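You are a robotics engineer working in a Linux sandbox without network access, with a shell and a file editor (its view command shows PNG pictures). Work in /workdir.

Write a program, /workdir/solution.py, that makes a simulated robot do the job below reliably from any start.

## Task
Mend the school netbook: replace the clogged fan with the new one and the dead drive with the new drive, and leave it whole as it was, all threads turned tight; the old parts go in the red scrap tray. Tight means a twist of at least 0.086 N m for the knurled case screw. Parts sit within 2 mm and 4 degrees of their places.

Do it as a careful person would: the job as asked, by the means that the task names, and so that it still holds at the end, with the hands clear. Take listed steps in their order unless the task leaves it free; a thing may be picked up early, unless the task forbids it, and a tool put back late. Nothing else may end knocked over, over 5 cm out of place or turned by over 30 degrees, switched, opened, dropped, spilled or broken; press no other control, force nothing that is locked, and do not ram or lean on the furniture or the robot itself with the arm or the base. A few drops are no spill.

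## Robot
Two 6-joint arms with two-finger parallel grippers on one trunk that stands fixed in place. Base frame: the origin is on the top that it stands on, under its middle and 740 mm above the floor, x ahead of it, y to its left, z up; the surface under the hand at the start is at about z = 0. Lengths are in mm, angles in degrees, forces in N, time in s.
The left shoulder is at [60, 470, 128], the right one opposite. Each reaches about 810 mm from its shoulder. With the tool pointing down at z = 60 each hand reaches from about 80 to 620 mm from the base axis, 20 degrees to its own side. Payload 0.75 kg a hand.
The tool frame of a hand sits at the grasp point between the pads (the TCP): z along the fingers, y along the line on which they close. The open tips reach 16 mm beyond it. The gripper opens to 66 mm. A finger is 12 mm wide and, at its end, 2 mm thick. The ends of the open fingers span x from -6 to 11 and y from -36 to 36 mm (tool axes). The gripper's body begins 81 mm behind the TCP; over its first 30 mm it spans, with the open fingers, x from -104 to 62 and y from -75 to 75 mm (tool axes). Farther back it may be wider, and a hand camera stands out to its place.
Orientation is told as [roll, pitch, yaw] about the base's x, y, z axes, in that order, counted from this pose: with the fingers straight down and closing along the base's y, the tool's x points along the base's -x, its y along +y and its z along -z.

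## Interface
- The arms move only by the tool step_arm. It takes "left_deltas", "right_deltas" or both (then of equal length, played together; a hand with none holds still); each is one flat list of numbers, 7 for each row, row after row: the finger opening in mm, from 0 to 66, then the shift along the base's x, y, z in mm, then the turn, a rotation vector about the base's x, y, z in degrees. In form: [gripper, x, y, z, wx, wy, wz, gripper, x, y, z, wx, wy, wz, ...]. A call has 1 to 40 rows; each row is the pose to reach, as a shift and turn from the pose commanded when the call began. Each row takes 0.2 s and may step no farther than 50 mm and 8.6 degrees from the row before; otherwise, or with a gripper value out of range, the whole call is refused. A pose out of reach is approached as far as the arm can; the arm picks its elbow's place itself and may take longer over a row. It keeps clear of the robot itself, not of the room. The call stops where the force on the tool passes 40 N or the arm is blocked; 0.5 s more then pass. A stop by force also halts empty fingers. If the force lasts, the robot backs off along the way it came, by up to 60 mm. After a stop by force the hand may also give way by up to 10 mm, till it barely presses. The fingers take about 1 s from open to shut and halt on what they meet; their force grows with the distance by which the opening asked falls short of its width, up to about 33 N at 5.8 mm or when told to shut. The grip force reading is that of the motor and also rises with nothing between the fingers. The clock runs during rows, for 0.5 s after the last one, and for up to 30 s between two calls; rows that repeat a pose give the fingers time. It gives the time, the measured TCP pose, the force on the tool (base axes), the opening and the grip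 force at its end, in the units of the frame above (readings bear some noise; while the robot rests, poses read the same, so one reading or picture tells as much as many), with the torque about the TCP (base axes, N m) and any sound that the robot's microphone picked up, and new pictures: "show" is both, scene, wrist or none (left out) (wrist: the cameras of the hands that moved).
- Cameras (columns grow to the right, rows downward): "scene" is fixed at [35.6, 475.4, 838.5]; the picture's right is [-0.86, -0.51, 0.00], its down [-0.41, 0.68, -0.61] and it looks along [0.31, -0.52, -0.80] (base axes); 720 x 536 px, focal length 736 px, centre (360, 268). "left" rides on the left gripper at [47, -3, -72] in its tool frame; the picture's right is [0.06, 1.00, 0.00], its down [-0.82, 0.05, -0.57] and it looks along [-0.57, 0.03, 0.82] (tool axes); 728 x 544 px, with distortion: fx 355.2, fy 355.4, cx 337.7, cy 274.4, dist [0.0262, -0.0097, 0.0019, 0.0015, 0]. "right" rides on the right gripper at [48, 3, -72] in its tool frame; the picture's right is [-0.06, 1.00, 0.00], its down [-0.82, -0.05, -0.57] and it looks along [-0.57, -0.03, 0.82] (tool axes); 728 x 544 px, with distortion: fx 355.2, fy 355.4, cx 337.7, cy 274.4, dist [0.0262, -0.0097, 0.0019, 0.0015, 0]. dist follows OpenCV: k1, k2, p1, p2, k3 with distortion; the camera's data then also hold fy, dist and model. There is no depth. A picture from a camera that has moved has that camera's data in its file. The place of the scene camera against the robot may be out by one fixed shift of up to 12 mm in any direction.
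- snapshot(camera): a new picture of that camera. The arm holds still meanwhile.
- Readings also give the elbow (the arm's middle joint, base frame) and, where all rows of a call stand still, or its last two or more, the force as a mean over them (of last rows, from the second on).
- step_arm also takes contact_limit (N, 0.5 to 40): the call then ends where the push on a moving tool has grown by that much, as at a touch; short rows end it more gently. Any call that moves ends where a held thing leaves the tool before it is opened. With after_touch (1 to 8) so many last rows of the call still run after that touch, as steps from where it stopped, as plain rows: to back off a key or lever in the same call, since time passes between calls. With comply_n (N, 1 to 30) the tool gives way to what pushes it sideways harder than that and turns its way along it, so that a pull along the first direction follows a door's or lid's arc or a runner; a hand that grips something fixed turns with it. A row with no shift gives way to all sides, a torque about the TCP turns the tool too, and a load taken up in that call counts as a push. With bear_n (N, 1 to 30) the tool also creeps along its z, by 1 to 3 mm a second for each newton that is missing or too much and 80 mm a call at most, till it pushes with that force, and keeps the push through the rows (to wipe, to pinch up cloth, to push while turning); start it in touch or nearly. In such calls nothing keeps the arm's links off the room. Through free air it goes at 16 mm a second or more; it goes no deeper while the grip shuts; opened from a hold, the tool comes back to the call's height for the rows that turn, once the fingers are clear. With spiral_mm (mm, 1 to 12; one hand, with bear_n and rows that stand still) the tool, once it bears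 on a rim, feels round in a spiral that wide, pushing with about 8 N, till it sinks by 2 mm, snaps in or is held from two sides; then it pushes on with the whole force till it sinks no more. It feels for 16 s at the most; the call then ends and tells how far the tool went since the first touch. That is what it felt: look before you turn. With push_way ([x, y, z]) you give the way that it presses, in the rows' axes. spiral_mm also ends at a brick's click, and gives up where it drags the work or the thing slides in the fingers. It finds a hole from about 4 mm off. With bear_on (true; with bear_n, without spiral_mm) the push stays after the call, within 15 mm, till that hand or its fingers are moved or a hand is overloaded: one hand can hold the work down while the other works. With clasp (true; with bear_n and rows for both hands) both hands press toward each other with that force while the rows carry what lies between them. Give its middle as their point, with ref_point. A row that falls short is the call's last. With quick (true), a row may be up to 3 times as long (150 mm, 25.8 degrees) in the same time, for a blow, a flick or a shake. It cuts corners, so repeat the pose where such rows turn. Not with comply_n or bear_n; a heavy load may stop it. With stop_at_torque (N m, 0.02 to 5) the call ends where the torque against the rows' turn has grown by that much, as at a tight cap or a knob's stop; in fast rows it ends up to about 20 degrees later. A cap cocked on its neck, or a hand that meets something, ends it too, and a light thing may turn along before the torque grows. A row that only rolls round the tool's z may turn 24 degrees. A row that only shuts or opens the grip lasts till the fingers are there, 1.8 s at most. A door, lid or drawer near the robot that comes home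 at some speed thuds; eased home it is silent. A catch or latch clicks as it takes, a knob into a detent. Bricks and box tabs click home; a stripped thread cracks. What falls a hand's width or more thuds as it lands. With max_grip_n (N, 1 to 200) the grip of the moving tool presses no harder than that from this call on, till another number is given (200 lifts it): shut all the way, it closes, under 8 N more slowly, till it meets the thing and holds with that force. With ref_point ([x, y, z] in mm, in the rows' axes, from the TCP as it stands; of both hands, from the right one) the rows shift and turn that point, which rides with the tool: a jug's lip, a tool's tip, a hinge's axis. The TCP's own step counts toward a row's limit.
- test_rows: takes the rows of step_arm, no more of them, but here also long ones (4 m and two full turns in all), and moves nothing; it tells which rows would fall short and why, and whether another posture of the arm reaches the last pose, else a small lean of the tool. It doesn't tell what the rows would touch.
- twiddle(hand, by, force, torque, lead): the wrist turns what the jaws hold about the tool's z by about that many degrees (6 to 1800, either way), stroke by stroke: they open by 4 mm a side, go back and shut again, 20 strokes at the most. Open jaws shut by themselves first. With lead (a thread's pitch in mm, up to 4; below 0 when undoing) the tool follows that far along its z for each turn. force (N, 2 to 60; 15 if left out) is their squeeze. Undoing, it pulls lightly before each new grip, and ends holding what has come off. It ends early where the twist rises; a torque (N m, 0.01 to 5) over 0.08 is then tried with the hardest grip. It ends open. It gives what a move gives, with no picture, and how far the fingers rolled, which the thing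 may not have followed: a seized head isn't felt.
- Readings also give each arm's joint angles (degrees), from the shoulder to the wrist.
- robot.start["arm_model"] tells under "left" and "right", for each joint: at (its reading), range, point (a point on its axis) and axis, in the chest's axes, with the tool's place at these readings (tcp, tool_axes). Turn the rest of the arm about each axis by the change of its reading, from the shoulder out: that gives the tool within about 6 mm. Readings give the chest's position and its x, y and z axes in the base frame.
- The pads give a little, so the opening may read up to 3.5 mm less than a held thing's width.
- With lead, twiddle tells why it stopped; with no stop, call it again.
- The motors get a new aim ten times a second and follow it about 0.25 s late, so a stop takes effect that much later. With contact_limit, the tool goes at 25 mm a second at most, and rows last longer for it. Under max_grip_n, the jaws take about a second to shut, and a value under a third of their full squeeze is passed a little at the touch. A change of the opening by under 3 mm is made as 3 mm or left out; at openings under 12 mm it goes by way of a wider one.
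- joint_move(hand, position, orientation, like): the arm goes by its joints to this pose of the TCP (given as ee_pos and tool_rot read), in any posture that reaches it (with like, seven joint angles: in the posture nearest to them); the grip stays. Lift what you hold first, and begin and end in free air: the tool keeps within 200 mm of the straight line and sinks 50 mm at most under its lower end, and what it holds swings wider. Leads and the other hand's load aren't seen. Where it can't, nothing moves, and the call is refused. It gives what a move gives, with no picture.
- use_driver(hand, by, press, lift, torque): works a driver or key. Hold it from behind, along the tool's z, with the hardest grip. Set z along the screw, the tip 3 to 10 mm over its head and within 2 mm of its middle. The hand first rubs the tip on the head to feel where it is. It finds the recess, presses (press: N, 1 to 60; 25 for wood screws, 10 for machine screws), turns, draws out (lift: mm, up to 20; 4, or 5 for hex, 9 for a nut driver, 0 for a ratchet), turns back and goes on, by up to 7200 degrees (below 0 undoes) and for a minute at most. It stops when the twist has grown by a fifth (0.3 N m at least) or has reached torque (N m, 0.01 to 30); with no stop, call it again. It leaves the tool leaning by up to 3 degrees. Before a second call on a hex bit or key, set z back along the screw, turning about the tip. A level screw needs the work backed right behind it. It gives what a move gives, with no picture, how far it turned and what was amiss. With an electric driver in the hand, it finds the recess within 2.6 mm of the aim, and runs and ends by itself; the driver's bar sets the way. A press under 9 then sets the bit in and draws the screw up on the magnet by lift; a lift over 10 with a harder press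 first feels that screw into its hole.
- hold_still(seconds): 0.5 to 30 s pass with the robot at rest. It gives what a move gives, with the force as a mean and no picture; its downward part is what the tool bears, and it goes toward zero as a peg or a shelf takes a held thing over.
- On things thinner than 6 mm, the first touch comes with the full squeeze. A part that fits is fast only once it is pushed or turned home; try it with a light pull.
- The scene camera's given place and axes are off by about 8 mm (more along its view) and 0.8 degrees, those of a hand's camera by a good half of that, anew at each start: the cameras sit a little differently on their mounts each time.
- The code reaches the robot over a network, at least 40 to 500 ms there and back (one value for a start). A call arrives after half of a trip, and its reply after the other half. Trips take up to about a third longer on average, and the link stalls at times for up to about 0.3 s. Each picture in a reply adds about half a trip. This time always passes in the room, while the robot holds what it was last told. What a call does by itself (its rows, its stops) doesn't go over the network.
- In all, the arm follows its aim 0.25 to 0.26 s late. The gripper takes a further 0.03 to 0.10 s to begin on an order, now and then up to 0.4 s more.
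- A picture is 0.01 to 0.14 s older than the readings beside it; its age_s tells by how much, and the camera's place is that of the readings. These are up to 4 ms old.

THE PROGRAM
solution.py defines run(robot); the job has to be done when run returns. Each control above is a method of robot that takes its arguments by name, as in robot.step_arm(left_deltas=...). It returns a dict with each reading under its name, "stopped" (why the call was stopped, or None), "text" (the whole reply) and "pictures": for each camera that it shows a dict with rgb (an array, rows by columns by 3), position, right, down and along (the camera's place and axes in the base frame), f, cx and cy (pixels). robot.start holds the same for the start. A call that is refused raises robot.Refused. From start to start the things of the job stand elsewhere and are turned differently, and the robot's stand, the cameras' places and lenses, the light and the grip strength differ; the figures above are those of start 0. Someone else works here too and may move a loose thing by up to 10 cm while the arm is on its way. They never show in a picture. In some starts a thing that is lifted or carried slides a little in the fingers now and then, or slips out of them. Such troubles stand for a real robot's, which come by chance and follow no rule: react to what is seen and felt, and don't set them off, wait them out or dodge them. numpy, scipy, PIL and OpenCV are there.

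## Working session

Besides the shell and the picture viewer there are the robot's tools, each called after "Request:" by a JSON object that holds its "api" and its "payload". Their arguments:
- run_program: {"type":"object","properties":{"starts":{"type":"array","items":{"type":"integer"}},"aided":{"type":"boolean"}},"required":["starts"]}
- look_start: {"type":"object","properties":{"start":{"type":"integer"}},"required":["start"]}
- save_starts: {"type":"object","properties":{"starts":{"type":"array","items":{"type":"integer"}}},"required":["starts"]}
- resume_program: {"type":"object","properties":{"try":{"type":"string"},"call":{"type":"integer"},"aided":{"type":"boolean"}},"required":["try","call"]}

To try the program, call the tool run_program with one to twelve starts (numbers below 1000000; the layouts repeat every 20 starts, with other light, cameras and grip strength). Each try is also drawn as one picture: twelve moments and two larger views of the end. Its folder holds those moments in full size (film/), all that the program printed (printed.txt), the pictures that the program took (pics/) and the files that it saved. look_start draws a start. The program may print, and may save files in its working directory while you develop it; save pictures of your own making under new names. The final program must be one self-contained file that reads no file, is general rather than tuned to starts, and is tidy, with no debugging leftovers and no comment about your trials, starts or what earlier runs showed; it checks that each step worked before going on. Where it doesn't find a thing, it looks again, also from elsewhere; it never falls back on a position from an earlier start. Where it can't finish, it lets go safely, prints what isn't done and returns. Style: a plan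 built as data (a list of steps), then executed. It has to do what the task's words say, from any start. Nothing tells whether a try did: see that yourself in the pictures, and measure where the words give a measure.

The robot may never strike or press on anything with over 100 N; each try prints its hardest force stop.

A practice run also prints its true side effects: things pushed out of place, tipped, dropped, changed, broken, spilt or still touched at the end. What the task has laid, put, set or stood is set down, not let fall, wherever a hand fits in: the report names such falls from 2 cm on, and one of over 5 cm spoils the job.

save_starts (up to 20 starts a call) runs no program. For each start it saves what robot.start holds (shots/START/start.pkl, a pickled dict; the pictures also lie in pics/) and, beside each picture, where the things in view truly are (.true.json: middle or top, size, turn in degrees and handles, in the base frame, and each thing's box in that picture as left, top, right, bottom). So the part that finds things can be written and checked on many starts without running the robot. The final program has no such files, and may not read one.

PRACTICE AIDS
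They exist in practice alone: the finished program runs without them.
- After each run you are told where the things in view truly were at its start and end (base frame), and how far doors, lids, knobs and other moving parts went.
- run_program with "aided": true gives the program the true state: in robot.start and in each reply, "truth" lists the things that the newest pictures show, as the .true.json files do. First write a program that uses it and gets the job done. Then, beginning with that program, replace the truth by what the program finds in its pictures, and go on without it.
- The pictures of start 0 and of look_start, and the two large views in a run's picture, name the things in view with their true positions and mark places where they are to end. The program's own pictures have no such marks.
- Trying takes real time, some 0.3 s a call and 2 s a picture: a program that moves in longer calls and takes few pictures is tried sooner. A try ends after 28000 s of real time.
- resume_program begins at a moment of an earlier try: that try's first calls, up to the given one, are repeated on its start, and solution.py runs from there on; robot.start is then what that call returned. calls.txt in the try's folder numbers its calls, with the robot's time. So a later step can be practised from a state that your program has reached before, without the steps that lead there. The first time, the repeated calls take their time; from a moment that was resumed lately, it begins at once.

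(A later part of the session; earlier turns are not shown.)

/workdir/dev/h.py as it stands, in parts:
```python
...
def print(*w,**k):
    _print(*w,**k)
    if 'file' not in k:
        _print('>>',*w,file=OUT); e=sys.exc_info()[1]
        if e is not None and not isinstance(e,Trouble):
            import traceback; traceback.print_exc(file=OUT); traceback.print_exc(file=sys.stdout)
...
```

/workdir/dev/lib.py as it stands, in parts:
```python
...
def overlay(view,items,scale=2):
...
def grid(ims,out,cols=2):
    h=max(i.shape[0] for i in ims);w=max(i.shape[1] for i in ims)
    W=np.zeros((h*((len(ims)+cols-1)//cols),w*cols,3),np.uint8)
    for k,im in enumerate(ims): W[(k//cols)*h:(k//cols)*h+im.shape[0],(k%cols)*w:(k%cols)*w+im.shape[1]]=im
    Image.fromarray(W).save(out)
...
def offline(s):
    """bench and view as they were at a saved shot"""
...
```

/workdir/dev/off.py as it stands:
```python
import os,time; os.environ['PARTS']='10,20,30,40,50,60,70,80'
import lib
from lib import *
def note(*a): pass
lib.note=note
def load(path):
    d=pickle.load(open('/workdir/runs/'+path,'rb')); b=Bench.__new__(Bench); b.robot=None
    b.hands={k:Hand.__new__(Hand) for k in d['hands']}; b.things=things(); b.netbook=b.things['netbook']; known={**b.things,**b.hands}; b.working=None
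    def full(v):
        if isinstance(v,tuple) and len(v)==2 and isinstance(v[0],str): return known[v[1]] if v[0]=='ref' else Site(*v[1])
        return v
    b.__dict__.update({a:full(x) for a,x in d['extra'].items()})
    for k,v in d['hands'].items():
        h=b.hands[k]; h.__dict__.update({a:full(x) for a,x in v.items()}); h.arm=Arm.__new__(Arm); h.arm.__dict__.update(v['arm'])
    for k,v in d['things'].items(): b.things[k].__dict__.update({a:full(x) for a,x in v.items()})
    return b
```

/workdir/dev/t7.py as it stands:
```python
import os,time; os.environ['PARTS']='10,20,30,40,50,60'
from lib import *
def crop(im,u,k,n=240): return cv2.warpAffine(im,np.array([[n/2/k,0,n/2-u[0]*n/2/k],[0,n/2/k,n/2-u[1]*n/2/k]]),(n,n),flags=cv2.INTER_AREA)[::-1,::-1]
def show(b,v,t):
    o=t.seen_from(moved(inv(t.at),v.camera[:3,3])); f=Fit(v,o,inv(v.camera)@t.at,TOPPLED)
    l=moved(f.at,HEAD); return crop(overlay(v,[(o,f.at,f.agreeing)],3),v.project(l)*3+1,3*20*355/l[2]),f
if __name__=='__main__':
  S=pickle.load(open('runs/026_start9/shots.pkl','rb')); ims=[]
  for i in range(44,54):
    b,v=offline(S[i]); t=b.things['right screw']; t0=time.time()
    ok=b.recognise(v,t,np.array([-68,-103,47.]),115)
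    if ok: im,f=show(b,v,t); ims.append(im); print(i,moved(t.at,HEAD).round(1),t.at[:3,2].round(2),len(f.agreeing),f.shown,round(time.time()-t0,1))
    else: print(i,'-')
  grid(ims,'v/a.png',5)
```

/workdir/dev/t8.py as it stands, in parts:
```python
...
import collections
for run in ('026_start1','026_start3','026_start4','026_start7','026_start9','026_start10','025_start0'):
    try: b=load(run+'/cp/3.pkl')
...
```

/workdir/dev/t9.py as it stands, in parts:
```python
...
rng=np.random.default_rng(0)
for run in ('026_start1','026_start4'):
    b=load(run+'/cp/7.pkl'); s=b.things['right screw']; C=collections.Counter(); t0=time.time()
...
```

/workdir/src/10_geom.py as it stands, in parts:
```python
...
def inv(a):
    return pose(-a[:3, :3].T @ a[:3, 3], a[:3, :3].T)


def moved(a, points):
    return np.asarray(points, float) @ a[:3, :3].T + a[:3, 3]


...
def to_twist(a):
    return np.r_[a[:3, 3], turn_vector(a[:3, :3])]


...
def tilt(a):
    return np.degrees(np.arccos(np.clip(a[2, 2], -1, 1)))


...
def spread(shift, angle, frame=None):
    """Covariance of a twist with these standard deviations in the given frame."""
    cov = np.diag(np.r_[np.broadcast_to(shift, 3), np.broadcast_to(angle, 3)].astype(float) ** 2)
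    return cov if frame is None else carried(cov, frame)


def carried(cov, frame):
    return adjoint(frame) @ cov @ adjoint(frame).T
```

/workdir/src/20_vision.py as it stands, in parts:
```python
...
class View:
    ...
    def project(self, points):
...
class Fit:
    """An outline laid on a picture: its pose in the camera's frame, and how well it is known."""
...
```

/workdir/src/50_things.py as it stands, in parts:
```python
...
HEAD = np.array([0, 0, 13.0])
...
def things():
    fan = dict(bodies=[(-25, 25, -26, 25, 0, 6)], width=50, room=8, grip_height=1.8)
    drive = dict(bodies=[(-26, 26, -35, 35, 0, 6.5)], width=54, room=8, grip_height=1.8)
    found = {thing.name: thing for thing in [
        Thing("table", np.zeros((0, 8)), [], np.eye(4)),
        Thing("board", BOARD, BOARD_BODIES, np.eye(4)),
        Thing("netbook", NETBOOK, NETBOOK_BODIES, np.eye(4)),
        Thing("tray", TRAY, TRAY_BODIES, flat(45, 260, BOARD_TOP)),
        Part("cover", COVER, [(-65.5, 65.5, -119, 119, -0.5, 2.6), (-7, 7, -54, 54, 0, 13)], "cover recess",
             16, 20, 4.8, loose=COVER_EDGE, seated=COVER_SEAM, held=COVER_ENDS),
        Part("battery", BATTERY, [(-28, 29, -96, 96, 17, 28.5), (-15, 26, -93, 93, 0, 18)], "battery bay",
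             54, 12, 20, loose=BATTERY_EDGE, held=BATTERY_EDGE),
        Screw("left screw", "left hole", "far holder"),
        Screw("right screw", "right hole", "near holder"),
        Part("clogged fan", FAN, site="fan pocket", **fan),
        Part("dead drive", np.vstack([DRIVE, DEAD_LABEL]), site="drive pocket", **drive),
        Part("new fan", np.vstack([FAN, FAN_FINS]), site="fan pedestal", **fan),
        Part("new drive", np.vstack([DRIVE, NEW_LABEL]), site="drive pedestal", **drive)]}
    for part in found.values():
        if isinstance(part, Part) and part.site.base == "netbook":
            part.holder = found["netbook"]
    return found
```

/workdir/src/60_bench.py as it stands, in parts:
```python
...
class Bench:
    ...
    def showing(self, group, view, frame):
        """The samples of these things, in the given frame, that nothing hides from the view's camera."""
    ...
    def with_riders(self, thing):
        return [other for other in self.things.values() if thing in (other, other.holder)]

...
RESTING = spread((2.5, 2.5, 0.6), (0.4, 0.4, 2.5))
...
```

```bash
cd /workdir && cat > dev/v2.py <<'E'
from off import *
from t7 import crop
# v2.py THING RUN:i,j ... : landmark fit (top row) and thing fit (crop)
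name=sys.argv[1]; ims=[]; cr=[]
for a in sys.argv[2:]:
    run,idx=a.split(':'); S=pickle.load(open(f'/workdir/runs/{run}/shots.pkl','rb'))
    for i in map(int,idx.split(',')):
        s=S[i]; b,v=offline(s); t=b.things[name]
        nb=b.showing(b.with_riders(b.netbook),v,np.eye(4)); nb[:,7]+=.15; o=np.vstack([b.showing([b.things['board']],v,np.eye(4)),nb])
        f=Fit(v,o,inv(v.camera),carried(2*s['doubt']+spread(.3,.1),s['tool']))
        o2=b.showing([t],v,t.at); g=Fit(v,o2,inv(v.camera)@t.at,RESTING)
        print(run,i,'landmarks',len(f.agreeing),f.shown,'thing',len(g.agreeing),g.shown,len(o2),to_twist(inv(t.at)@v.camera@g.at))
        ims.append(np.ascontiguousarray(cv2.resize(overlay(v,[(o,f.at,f.agreeing)],2),None,fx=.26,fy=.26,interpolation=cv2.INTER_AREA)[::-1,::-1]))
        l=moved(g.at,HEAD); cr.append(crop(overlay(v,[(o2,g.at,g.agreeing)],3),v.project(l)*3+1,3*20*355/l[2],283))
grid(ims+cr,'/workdir/v/a.png',len(ims))
E
python3 dev/v2.py "right screw" 029_start14:94,95,96 029_start7:87
```

```text
029_start14 94 landmarks 11 11 thing 0 0 0 [-0.  0. -0.  0.  0. -0.]
029_start14 95 landmarks 14 14 thing 0 0 9 [-0.  0. -0. -0.  0.  0.]
029_start14 96 landmarks 45 62 thing 0 0 50 [-0.  0. -0. -0. -0.  0.]
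029_start7 87 landmarks 17 23 thing 23 39 39 [ 0.07  0.08  0.11 -0.    0.   -0.  ]
```

View /workdir/v/a.png

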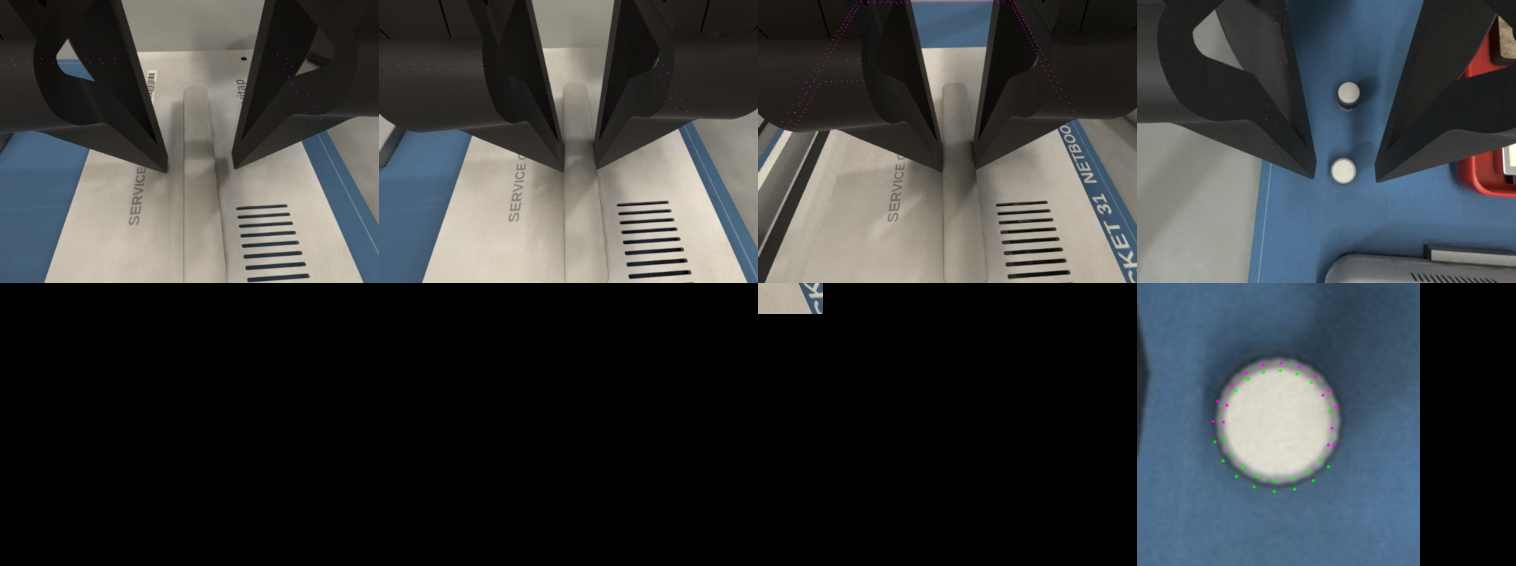

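```bash
cd /workdir && cat > dev/t12.py <<'E'
from off import *
from t7 import crop
import collections
D=[]
for run in ('029_start7','029_start8','029_start12','029_start13','029_start14','029_start16','026_start1','026_start3','026_start10'):
    S=pickle.load(open(f'runs/{run}/shots.pkl','rb'))
    for i,s in enumerate(S):
        for name in ('left screw','right screw'):
            at=s['things'][name]; l=moved(inv(s['cam'])@at,HEAD)
            if not(40<l[2]<190 and np.abs(l[:2]).max()<.45*l[2]) or tilt(at)>5: continue
            if run=='029_start7' and i>95: continue
            e=moved(inv(at),s['cam'][:3,3])-HEAD; D.append((run,i,name,np.degrees(np.arctan2(np.hypot(*e[:2]),e[2])),l[2],s['holders'][name],s))
pickle.dump(D,open('/tmp/screwviews.pkl','wb')); print(len(D))
rng=np.random.default_rng(1); ims=[]
for lo,hi in ((0,10),(10,19),(19,27),(27,45)):
    G=[d for d in D if lo<=d[3]<hi]; print(lo,hi,len(G))
    for k in rng.permutation(len(G))[:7]:
        run,i,name,a,z,h,s=G[k]; b,v=offline(s); t=b.things[name]; o=b.showing([t],v,t.at); g=Fit(v,o,inv(v.camera)@t.at,RESTING); l=moved(g.at,HEAD)
        im=np.ascontiguousarray(crop(overlay(v,[(o,g.at,g.agreeing)],3),v.project(l)*3+1,3*14*355/l[2],216)); cv2.putText(im,f'{a:.0f} {len(g.agreeing)}/{g.shown}',(3,14),0,.5,(255,255,0)); ims.append(im)
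grid(ims,'v/a.png',7)
E
python3 dev/t12.py
```

```text
725
0 10 93
10 19 69
19 27 232
27 45 327
```

View /workdir/v/a.png

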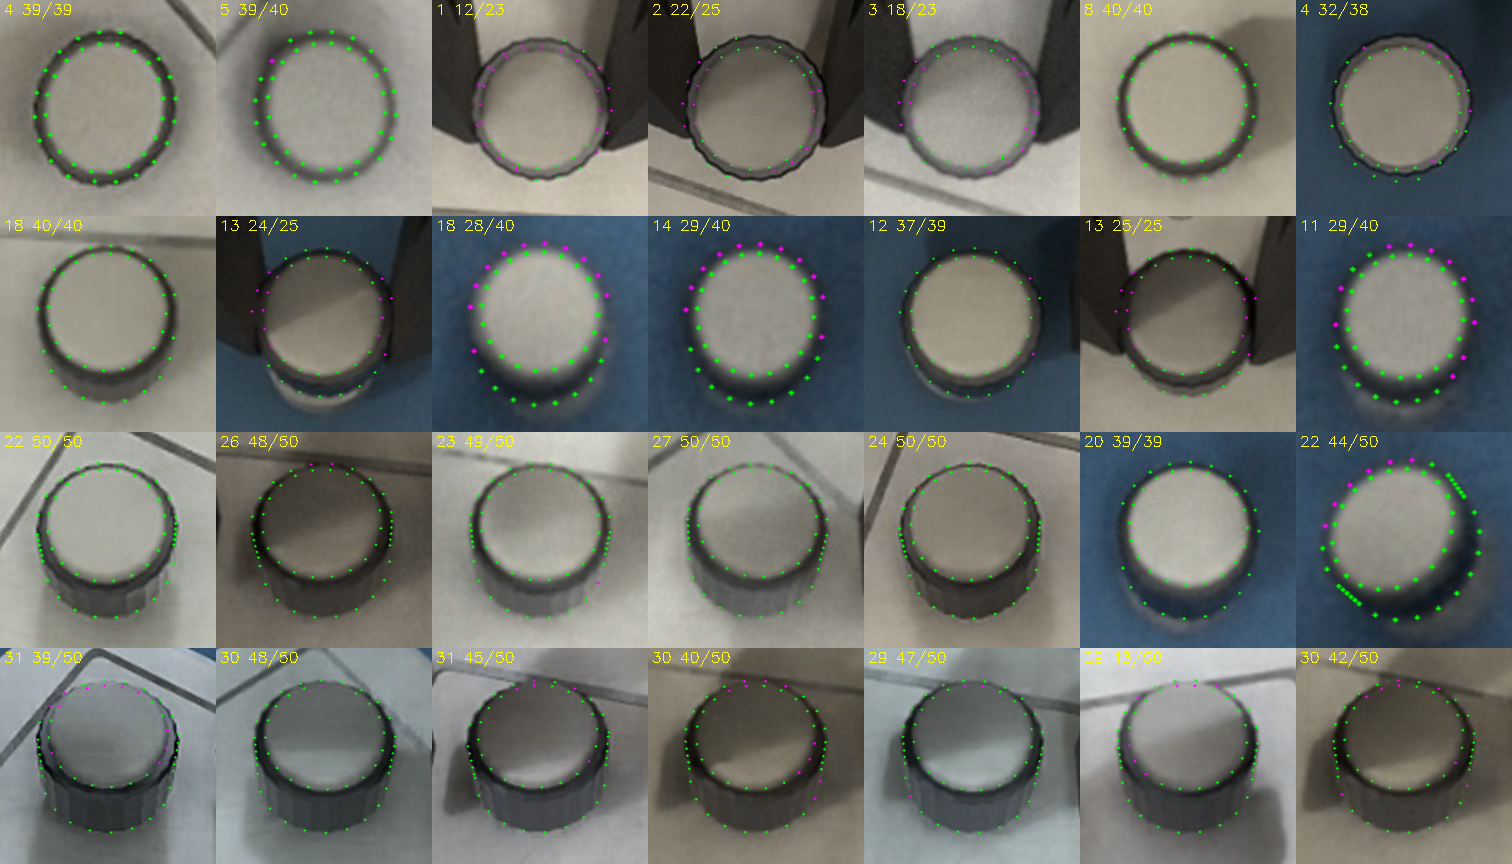

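```bash
cd /workdir && for r in 026 029; do grep -h " rise " runs/${r}_*/notes.txt | awk '{ if ($0 ~ /0\.[0-9]+$/ && "'$r'"=="026") printf "%s ", $(NF-1); else printf "%s ", $NF}'; echo; done; grep -h " loose " runs/029_*/notes.txt | sed 's/.*t[0-9]* \[//; s/  */ /g' | awk '{printf "(%s %s %s) ",$1,$2,$3}'; echo; sed -n '/start the left screw call/,$p' runs/029_start16/notes.txt | cut -c1-190 | sed 's/  */ /g; s/\[ /[/g; s/left screw//' | grep -E 'drag|down|>>|gripped' | head -16
```

```text
4.7 1.0 0.6 0.1 4.9 1.0 1.0 1.0 5.0 1.0 1.0 1.0 4.9 4.4 1.0 1.0 4.3 1.0 1.0 1.0 4.7 3.3 1.0 1.0 4.6 1.0 1.0 0.1 5.1 1.0 
4.8 4.8 0.2 0.4 4.5 4.5 0.2 0.4 4.8 4.6 4.4 4.8 4.8 3.1 3.4 0.2 0.1 4.7 4.7 4.2 4.1 4.9 4.1 -1.1 0.6 
(-0.2 0.4 1.0) (-0.3 0.3 0.9) (-0.3 0.5 0.4) (0.4 0.5 1.0) (1.4 0.3 0.7) (-0.8 1.9 -1.6) (-0.1 0.5 1.0) (-0.2 1.1 -0.1) (-0.8 -0.0 0.8) (-0.2 -0.2 1.0) (1.0 0.2 0.9) (-0.8 0.4 1.1) (0.4 1.0 0.7) (-0.6 0.7 1.0) (-1.1 1.5 0.2) (-0.8 -0.3 0.9) (-0.3 -0.5 0.8) (-0.2 -0.3 0.5) (-0.0 0.4 1.1) (-0.7 0.8 0.5) (-0.7 0.6 0.8) (-0.8 -0.7 1.0) (-0.2 -0.7 0.8) (-0.6 0.1 0.7) (0.2 0.1 1.0) (-0.5 -0.1 0.8) (0.4 -0.0 0.6) (-0.4 -0.5 0.9) (0.2 -0.5 1.0) (-0.5 -0.4 0.7) (-0.2 -0.6 1.4) (-0.5 0.2 1.6) (-0.5 0.1 0.7) (0.2 0.5 1.0) (-0.3 1.0 0.6) (-1.1 -0.4 1.2) (0.3 -0.0 1.0) (0.5 -0.5 0.8) (-0.2 -1.1 0.5) (-0.3 0.4 1.0) (-0.7 0.2 0.9) (0.2 -0.3 0.7) (-0.4 -0.3 1.0) (-0.2 0.4 0.2) (0.9 0.1 0.2) (-0.0 0.3 0.9) (-1.0 -0.1 0.7) (-0.3 0.5 0.4) (0.4 -0.1 0.8) (1.3 0.6 0.4) (-0.5 0.4 0.7) 
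[633] gripped L16.5  [-88.9 244.4 15.6 0.0 -0.0 -0.1] T[-89,245,24]y186t0 [-0.0 -0.2 0.2 -0.1 -0.2 0.1] [-0.3 0.4 0.1 0.1 -0.0 0.1]
 drag 7.6/0 4.2/-0 1.6/1 -0.1/1
 drag -3.3/1 -2.1/3 -2.1/5
[645] down L16.5  [-60.5 103.7 50.6 0.1 -0.0 0.2] T[-61,105,59]y186t0 [-0.2 -0.2 -0.6 -0.1 0.0 -0.1]
 drag -5.7/-1 -4.9/1 -4.9/3 -4.8/5
[655] down L16.5  [-68.5 103.2 50.1 -0.4 -0.4 0.1] T[-69,104,59]y186t0 [-0.2 0.4 -3.3 0.4 0.4 0.0]
>> start the : the left screw misses its hole
 drag -1.6/-0 -1.6/1 -1.6/3 -1.5/4
[664] down L16.5  [-60.4 104.0 50.0 0.1 0.2 -0.0] T[-61,105,59]y186t1 [-0.3 -0.4 0.0 -0.1 -0.2 0.1]
 drag -4.7/1 -4.6/5
[672] down L16.5  [-69.2 103.0 49.9 0.1 0.3 0.2] T[-69,104,59]y187t1 [0.5 0.6 -3.1 -0.1 -0.3 -0.1]
>> start the : the left screw misses its hole
 drag -1.7/2 -0.7/4
[680] down L16.2  [-59.2 101.6 49.2 0.1 0.2 0.3] T[-59,102,59]y189t1 [-1.6 0.7 0.8 -0.1 -0.2 -0.0]
 drag -4.6/1 -1.4/-1 -1.4/1 -1.4/3 -1.3/4
[696] down L16.2  [-68.4 102.2 46.6 -0.2 -0.1 0.4] T[-69,103,56]y192t0 [-0.4 0.1 0.2 0.2 0.1 -0.1]
```

```bash
cd /workdir; wc -l src/*.py; cat mk.sh n.sh
```

```text
   89 src/10_geom.py
  230 src/20_vision.py
   50 src/30_model.py
  343 src/40_arm.py
  180 src/50_things.py
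  168 src/60_bench.py
  514 src/70_handling.py
   81 src/80_plan.py
 1655 total
#!/bin/bash
cd /workdir; cat src/*.py dev/h.py $1 > solution.py; python3 -c "import ast;ast.parse(open('solution.py').read())"
#!/bin/bash
# n.sh RUN [pattern-to-keep]
cut -c1-175 /workdir/runs/$1/notes.txt | grep -v "on screw" | sed 's/  */ /g; s/\[ /[/g' | grep -E "${2:-.}"
```

```bash
cd /workdir; cat src/10_geom.py src/20_vision.py
```

```text
import itertools
from collections import namedtuple

import cv2
import numpy as np
from scipy.ndimage import gaussian_filter1d, maximum_filter1d
from scipy.spatial.transform import Rotation

# ---------------------------------------------------------------- geometry
# Poses are 4x4 matrices in mm. A twist is [shift in mm, rotation vector in degrees].

DOWN = np.diag([-1.0, 1.0, -1.0])


def turn(vector):
    return Rotation.from_rotvec(np.radians(np.asarray(vector, float))).as_matrix()


def turn_vector(matrix):
    return np.degrees(Rotation.from_matrix(matrix).as_rotvec())


def pose(position=(0, 0, 0), matrix=None):
    result = np.eye(4)
    result[:3, 3] = position
    if matrix is not None:
        result[:3, :3] = matrix
    return result


def flat(x, y, z=0.0, yaw=0.0):
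    return pose((x, y, z), turn((0, 0, yaw)))


def inv(a):
    return pose(-a[:3, :3].T @ a[:3, 3], a[:3, :3].T)


def moved(a, points):
    return np.asarray(points, float) @ a[:3, :3].T + a[:3, 3]


def from_twist(twist):
    return pose(twist[:3], turn(twist[3:]))


def to_twist(a):
    return np.r_[a[:3, 3], turn_vector(a[:3, :3])]


def heading(a):
    return np.degrees(np.arctan2(a[1, 0], a[0, 0]))


def tilt(a):
    return np.degrees(np.arccos(np.clip(a[2, 2], -1, 1)))


def wrap(angle, period=360.0):
    return (angle + period / 2) % period - period / 2


def skew(v):
    return np.array([[0, -v[2], v[1]], [v[2], 0, -v[0]], [-v[1], v[0], 0.0]])


def adjoint(a):
    """Carries a twist from the frame a into the frame in which a is given."""
    result = np.zeros((6, 6))
    result[:3, :3] = result[3:, 3:] = a[:3, :3]
    result[:3, 3:] = skew(a[:3, 3]) @ a[:3, :3] * np.pi / 180
    return result


def cloud(bodies, spacing):
    """Points all through some boxes, each given by its bounds."""
    grids = [np.meshgrid(*[np.linspace(a, b, 2 + int((b - a) / spacing)) for a, b in np.reshape(body, (3, 2))])
             for body in bodies]
    return np.vstack([np.reshape(grid, (3, -1)).T for grid in grids])


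def spread(shift, angle, frame=None):
    """Covariance of a twist with these standard deviations in the given frame."""
    cov = np.diag(np.r_[np.broadcast_to(shift, 3), np.broadcast_to(angle, 3)].astype(float) ** 2)
    return cov if frame is None else carried(cov, frame)


def carried(cov, frame):
    return adjoint(frame) @ cov @ adjoint(frame).T


# ---------------------------------------------------------------- fitting outlines to pictures
# An outline is an array with a row for each sample: point, tangent, kind, slack in mm.
# Seen from above, what the kind names lies on the left of the tangent.

LIGHT, DARK, BLUE, RED, GREEN, GROOVE, STRIPE, ANY = range(8)


def line(a, b, kind, slack=0.1, step=3.0):
    a, b = np.array(a, float), np.array(b, float)
    length = np.linalg.norm(b - a)
    count = max(1, int(length / step))
    rows = np.empty((count, 8))
    rows[:, :3] = a + np.outer((np.arange(count) + 0.5) / count, b - a)
    rows[:, 3:] = [*(b - a) / length, kind, slack]
    return rows


def box(x0, x1, y0, y1, z, kind, slack=0.1, step=3.0, corner=1.0, sides="nrfl"):
    """A level rectangle with the kind inside; its sides are near, right, far and left."""
    ends = {"n": ((x0, y1 - corner), (x0, y0 + corner)), "r": ((x0 + corner, y0), (x1 - corner, y0)),
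            "f": ((x1, y0 + corner), (x1, y1 - corner)), "l": ((x1 - corner, y1), (x0 + corner, y1))}
    return np.vstack([line((*ends[s][0], z), (*ends[s][1], z), kind, slack, step) for s in sides])


def ring(x, y, z, radius, kind, slack=0.1, count=20):
    angle = np.arange(count) * 2 * np.pi / count
    c, s, one = np.cos(angle), np.sin(angle), np.ones(count)
    return np.c_[x + radius * c, y + radius * s, z * one, -s, c, 0 * one, kind * one, slack * one]


def placed(a, outline):
    return np.c_[moved(a, outline[:, :3]), outline[:, 3:6] @ a[:3, :3].T, outline[:, 6:]]


class View:
    """One picture, with its lens and a mask of what hides the work."""

    def __init__(self, picture):
        self.rgb = np.asarray(picture["rgb"])[..., :3]
        self.focal = np.array([picture["f"], picture.get("fy", picture["f"])], float)
        self.centre = np.array([picture["cx"], picture["cy"]], float) - 0.5
        self.dist = np.array(picture.get("dist", np.zeros(5)), float)
        self.told = pose(picture["position"], Rotation.from_matrix(
            np.c_[picture["right"], picture["down"], picture["along"]]).as_matrix())
        self.smooth = cv2.GaussianBlur(self.rgb.astype(np.float32), (0, 0), 0.6)
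        self.hidden = np.zeros(self.rgb.shape[:2], np.uint8)

    def project(self, points):
        xy = points[..., :2] / np.maximum(points[..., 2:], 1.0)
        xy = np.clip(xy, -1.8, 1.8)
        x, y = xy[..., 0], xy[..., 1]
        k1, k2, p1, p2, k3 = self.dist
        r2 = x * x + y * y
        radial = 1 + r2 * (k1 + r2 * (k2 + r2 * k3))
        bent = np.stack([x * radial + 2 * p1 * x * y + p2 * (r2 + 2 * x * x),
                         y * radial + p1 * (r2 + 2 * y * y) + 2 * p2 * x * y], -1)
        return bent * self.focal + self.centre

    def rays(self, pixels):
        matrix = np.array([[self.focal[0], 0, self.centre[0]], [0, self.focal[1], self.centre[1]], [0, 0, 1]])
        xy = cv2.undistortPoints(np.asarray(pixels, float).reshape(-1, 1, 2), matrix, self.dist)[:, 0]
        return np.c_[xy, np.ones(len(xy))]

    def sample(self, pixels, image=None):
        pixels = pixels.astype(np.float32)
        return cv2.remap(self.smooth if image is None else image, pixels[..., 0], pixels[..., 1],
                         cv2.INTER_LINEAR, borderMode=cv2.BORDER_REPLICATE)

    def clear(self, pixels):
        rows, cols = self.hidden.shape
        u, v = np.rint(pixels[..., 0]).astype(int), np.rint(pixels[..., 1]).astype(int)
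        inside = (u > 1) & (u < cols - 2) & (v > 1) & (v < rows - 2)
        return inside & (self.hidden[np.clip(v, 0, rows - 1), np.clip(u, 0, cols - 1)] == 0)

    def plan(self, camera, xs, ys, z):
        """The level plane at height z, resampled on a grid; and where it is seen."""
        grid = np.stack(np.meshgrid(xs, ys, [z], indexing="ij"), -1)[:, :, 0]
        local = moved(inv(camera), grid)
        pixels = self.project(local)
        return self.sample(pixels), self.clear(pixels) & (local[..., 2] > 10)


def across(view, outline, at):
    """Where the samples show, their left-hand normals, and how these pixels move with a twist."""
    points = outline[:, :3]
    local = moved(at, points)
    pixels = view.project(local)
    slope = np.stack([(view.project(local + 0.05 * axis) - pixels) / 0.05 for axis in at[:3, :3].T], -1)
    tangent = np.einsum("nij,nj->ni", slope, outline[:, 3:6])
    tangent /= np.linalg.norm(tangent, axis=1, keepdims=True) + 1e-9
    normal = np.c_[tangent[:, 1], -tangent[:, 0]]
    shift = np.einsum("ni,nij->nj", normal, slope)
    usable = (local[:, 2] > 15) & (np.abs(local[:, :2]).max(1) < 1.3 * local[:, 2]) & view.clear(pixels)
    return pixels, normal, np.c_[shift, np.cross(points, shift) * np.pi / 180], usable


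def responses(view, kinds, pixels, normal, reach):
    """How much each spot along each normal looks like the sample's kind of edge, and its weight in linear light."""
    pad = 5
    offsets = np.arange(-reach - pad, reach + pad + 1)
    spots = pixels[:, None] + offsets[None, :, None] * normal[:, None]
    along = np.c_[normal[:, 1], -normal[:, 0]][:, None]
    rgb = sum(view.sample(spots + k * along) for k in (-2, -1, 0, 1, 2)) / 5
    grey = rgb.mean(-1)
    level = gaussian_filter1d(grey, 2.5, axis=1) + 25
    red, green, blue = rgb.transpose(2, 0, 1)
    channel = np.select([kinds[:, None] == k for k in (DARK, BLUE, RED, GREEN)],
                        [-grey, blue - red, 0.7 * (red - green), 1.5 * (green - red)], grey)
    result = gaussian_filter1d(channel, 0.8, axis=1, order=1) / level
    bend = gaussian_filter1d(grey, 1.1, axis=1, order=2) / level
    slope = gaussian_filter1d(grey, 1.1, axis=1, order=1) / level
    result[kinds == GROOVE] = (2 * bend - 0.7 * np.abs(slope))[kinds == GROOVE]
    result[kinds == STRIPE] = (-4 * bend - 1.4 * np.abs(slope))[kinds == STRIPE]
    result[kinds == ANY] = np.abs(result[kinds == ANY])
    clear = maximum_filter1d((~view.clear(spots)).astype(np.uint8), 5, axis=1) == 0
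    level *= (gaussian_filter1d(grey, 0.8, axis=1) / 100 + 0.1) ** np.where(kinds <= DARK, 0.55, 0)[:, None]
    return np.where(clear, result, 0)[:, pad:-pad], clear[:, pad:-pad], level[:, pad:-pad]


def search(view, outline, at, cov, rng):
    """The twist, within the given spread, that lays the outline on the most edges."""
    pixels, normal, jacobian, usable = across(view, outline, at)
    usable = np.flatnonzero(usable)
    if len(usable) < 6:
        return np.zeros(6)
    usable = usable[np.linspace(0, len(usable) - 1, min(len(usable), 260)).astype(int)]
    root = np.linalg.cholesky(cov + 1e-9 * np.eye(6))
    moves = jacobian[usable] @ root
    width = np.median(np.linalg.norm(moves, axis=1))
    reach = int(np.clip(3.5 * width + 4, 6, 110))
    strength, clear, _ = responses(view, outline[usable, 6], pixels[usable], normal[usable], reach)
    peaks = np.where(strength >= maximum_filter1d(strength, 3, axis=1), np.clip(strength / 0.06, 0, 1), 0)
    offsets = np.arange(-reach, reach + 1)
    distance2 = (offsets[:, None] - offsets[None]) ** 2.0
    index = np.arange(len(usable))
    guesses, blur = rng.standard_normal((2500, 6)) * 1.1, max(width / 3, 1.2)
    guesses[0] = 0
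    scale = np.linalg.inv(np.eye(6) + moves.T @ moves / len(usable) / blur ** 2)
    while True:
        field = (peaks[:, None, :] * np.exp(-distance2 / (2 * blur ** 2)).astype(np.float32)).max(-1)
        field = np.where(clear, field, 0.3)
        landed = np.clip(np.rint(guesses @ moves.T).astype(int) + reach, 0, 2 * reach)
        score = field[index, landed].mean(1) - 0.004 * (guesses ** 2).sum(1)
        best = guesses[np.argsort(-score)[:40]]
        if blur <= 1.2:
            return root @ best[0]
        blur = max(blur * 0.7, 1.19)
        scale = np.linalg.inv(4 * np.eye(6) + 6 * moves.T @ moves / len(usable) / blur ** 2)
        guesses = np.vstack([best, np.repeat(best, 40, 0)
                             + rng.standard_normal((1600, 6)) @ np.linalg.cholesky(scale).T])


def matches(view, outline, at, reach):
    """Offsets of the nearest fitting edges, their Jacobians and deviations; and how many could show."""
    pixels, normal, jacobian, usable = across(view, outline, at)
    index = np.flatnonzero(usable)
    if not len(index):
        return index, np.zeros(0), np.zeros((0, 6)), np.zeros(0), 0
    strength, clear, level = responses(view, outline[index, 6], pixels[index], normal[index], reach + 1)
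    before, here, after = strength[:, :-2], strength[:, 1:-1], strength[:, 2:]
    offsets = np.arange(-reach, reach + 1)
    peak = (here >= before) & (here > after) & (here > 0.018) & clear[:, :-2] & clear[:, 2:]
    best = np.argmax(peak * np.sqrt(np.abs(here)) * np.exp(-0.5 * (offsets / (0.6 * reach)) ** 2), axis=1)
    rows = np.arange(len(index))
    a, b, c = (np.log(np.maximum(strength * level, 0.05))[rows, best + k] for k in range(3))
    found = peak[rows, best]
    offset = offsets[best] + np.clip(0.5 * (a - c) / np.minimum(a - 2 * b + c, -1e-9), -1.2, 1.2)
    per_mm = np.linalg.norm(jacobian[index, :3], axis=1)
    deviation = np.sqrt(0.25 ** 2 + (0.012 / np.maximum(here[rows, best], 0.01)) ** 2 + (outline[index, 7] * per_mm) ** 2)
    return index[found], offset[found], jacobian[index[found]], deviation[found], int(clear[:, reach + 1].sum())


class Fit:
    """An outline laid on a picture: its pose in the camera's frame, and how well it is known."""

    def __init__(self, view, outline, guess, cov, coarse=True):
        rng = np.random.default_rng(0)
        self.at = guess
        if coarse:
            for share in (1.0, 0.09):
                self.at = self.at @ from_twist(search(view, outline, self.at, cov * share, rng))
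        prior = np.linalg.inv(cov + 1e-9 * np.eye(6))
        for reach in (6, 4, 3, 3):
            index, offset, jacobian, deviation, self.shown = matches(view, outline, self.at, reach)
            step, away = np.zeros(6), to_twist(inv(guess) @ self.at)
            for soften in (reach / 2, reach / 3, 1, 1):
                misfit = (offset - jacobian @ step) / deviation
                weight = 1 / (1 + (misfit / (1.5 * soften)) ** 2) ** 2 / deviation ** 2 / 5
                self.information = jacobian.T @ (weight[:, None] * jacobian)
                step = np.linalg.solve(self.information + prior, jacobian.T @ (weight * offset) - prior @ away)
            self.at = self.at @ from_twist(step)
        self.agreeing = index[np.abs(offset - jacobian @ step) < 2.5 * deviation]
        self.share = len(self.agreeing) / max(self.shown, 1)
        self.cov = np.linalg.inv(self.information + prior)


def candidates(view, camera, outline, centre, radius, yaws, count=4, cell=1.5):
    """The level poses around a centre at which the outline meets the most edges, best first."""
    outline = outline[~np.isin(outline[:, 6], (GROOVE, STRIPE))]
    outline = outline[np.linspace(0, len(outline) - 1, min(len(outline), 140)).astype(int)]
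    border = int(np.linalg.norm(outline[:, :2], axis=1).max() / cell) + 2
    half = int(radius / cell)
    steps = np.arange(-half - border, half + border + 1) * cell
    rgb, seen = view.plan(camera, centre[0] + steps, centre[1] + steps, centre[2] + np.median(outline[:, 2]))
    seen = cv2.erode(seen.astype(np.uint8), np.ones((5, 5), np.uint8))
    red, green, blue = cv2.GaussianBlur(rgb, (0, 0), 1.2).transpose(2, 0, 1)
    grey = (red + green + blue) / 3
    slopes = {}
    for kind, channel in ((LIGHT, grey), (DARK, -grey), (ANY, grey), (BLUE, blue - red), (RED, red - green)):
        slope = np.array(np.gradient(channel)) / (grey + 25)
        slopes[kind] = slope * seen / (np.hypot(*slope) + 0.03)
    size, found = 2 * half + 1, []
    for yaw in yaws:
        score = np.zeros((size, size), np.float32)
        for x, y, _, tx, ty, _, kind, _ in placed(flat(0, 0, 0, yaw), outline):
            i, j = border + round(x / cell), border + round(y / cell)
            along_x, along_y = slopes[int(kind)][:, i:i + size, j:j + size]
            response = tx * along_y - ty * along_x
            score += np.abs(response) if kind == ANY else response
        for _ in range(2):
            i, j = np.unravel_index(np.argmax(score), score.shape)
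            found.append((score[i, j], centre[0] + (i - half) * cell, centre[1] + (j - half) * cell, yaw))
            score[max(i - 8, 0):i + 9, max(j - 8, 0):j + 9] = -np.inf
    best = []
    for _, x, y, yaw in sorted(found, reverse=True):
        if len(best) < count and all(np.hypot(x - a, y - b) > 10 or abs(wrap(yaw - c)) > 20 for a, b, c in best):
            best.append((x, y, yaw))
    return [flat(x, y, centre[2], yaw) for x, y, yaw in best]
```

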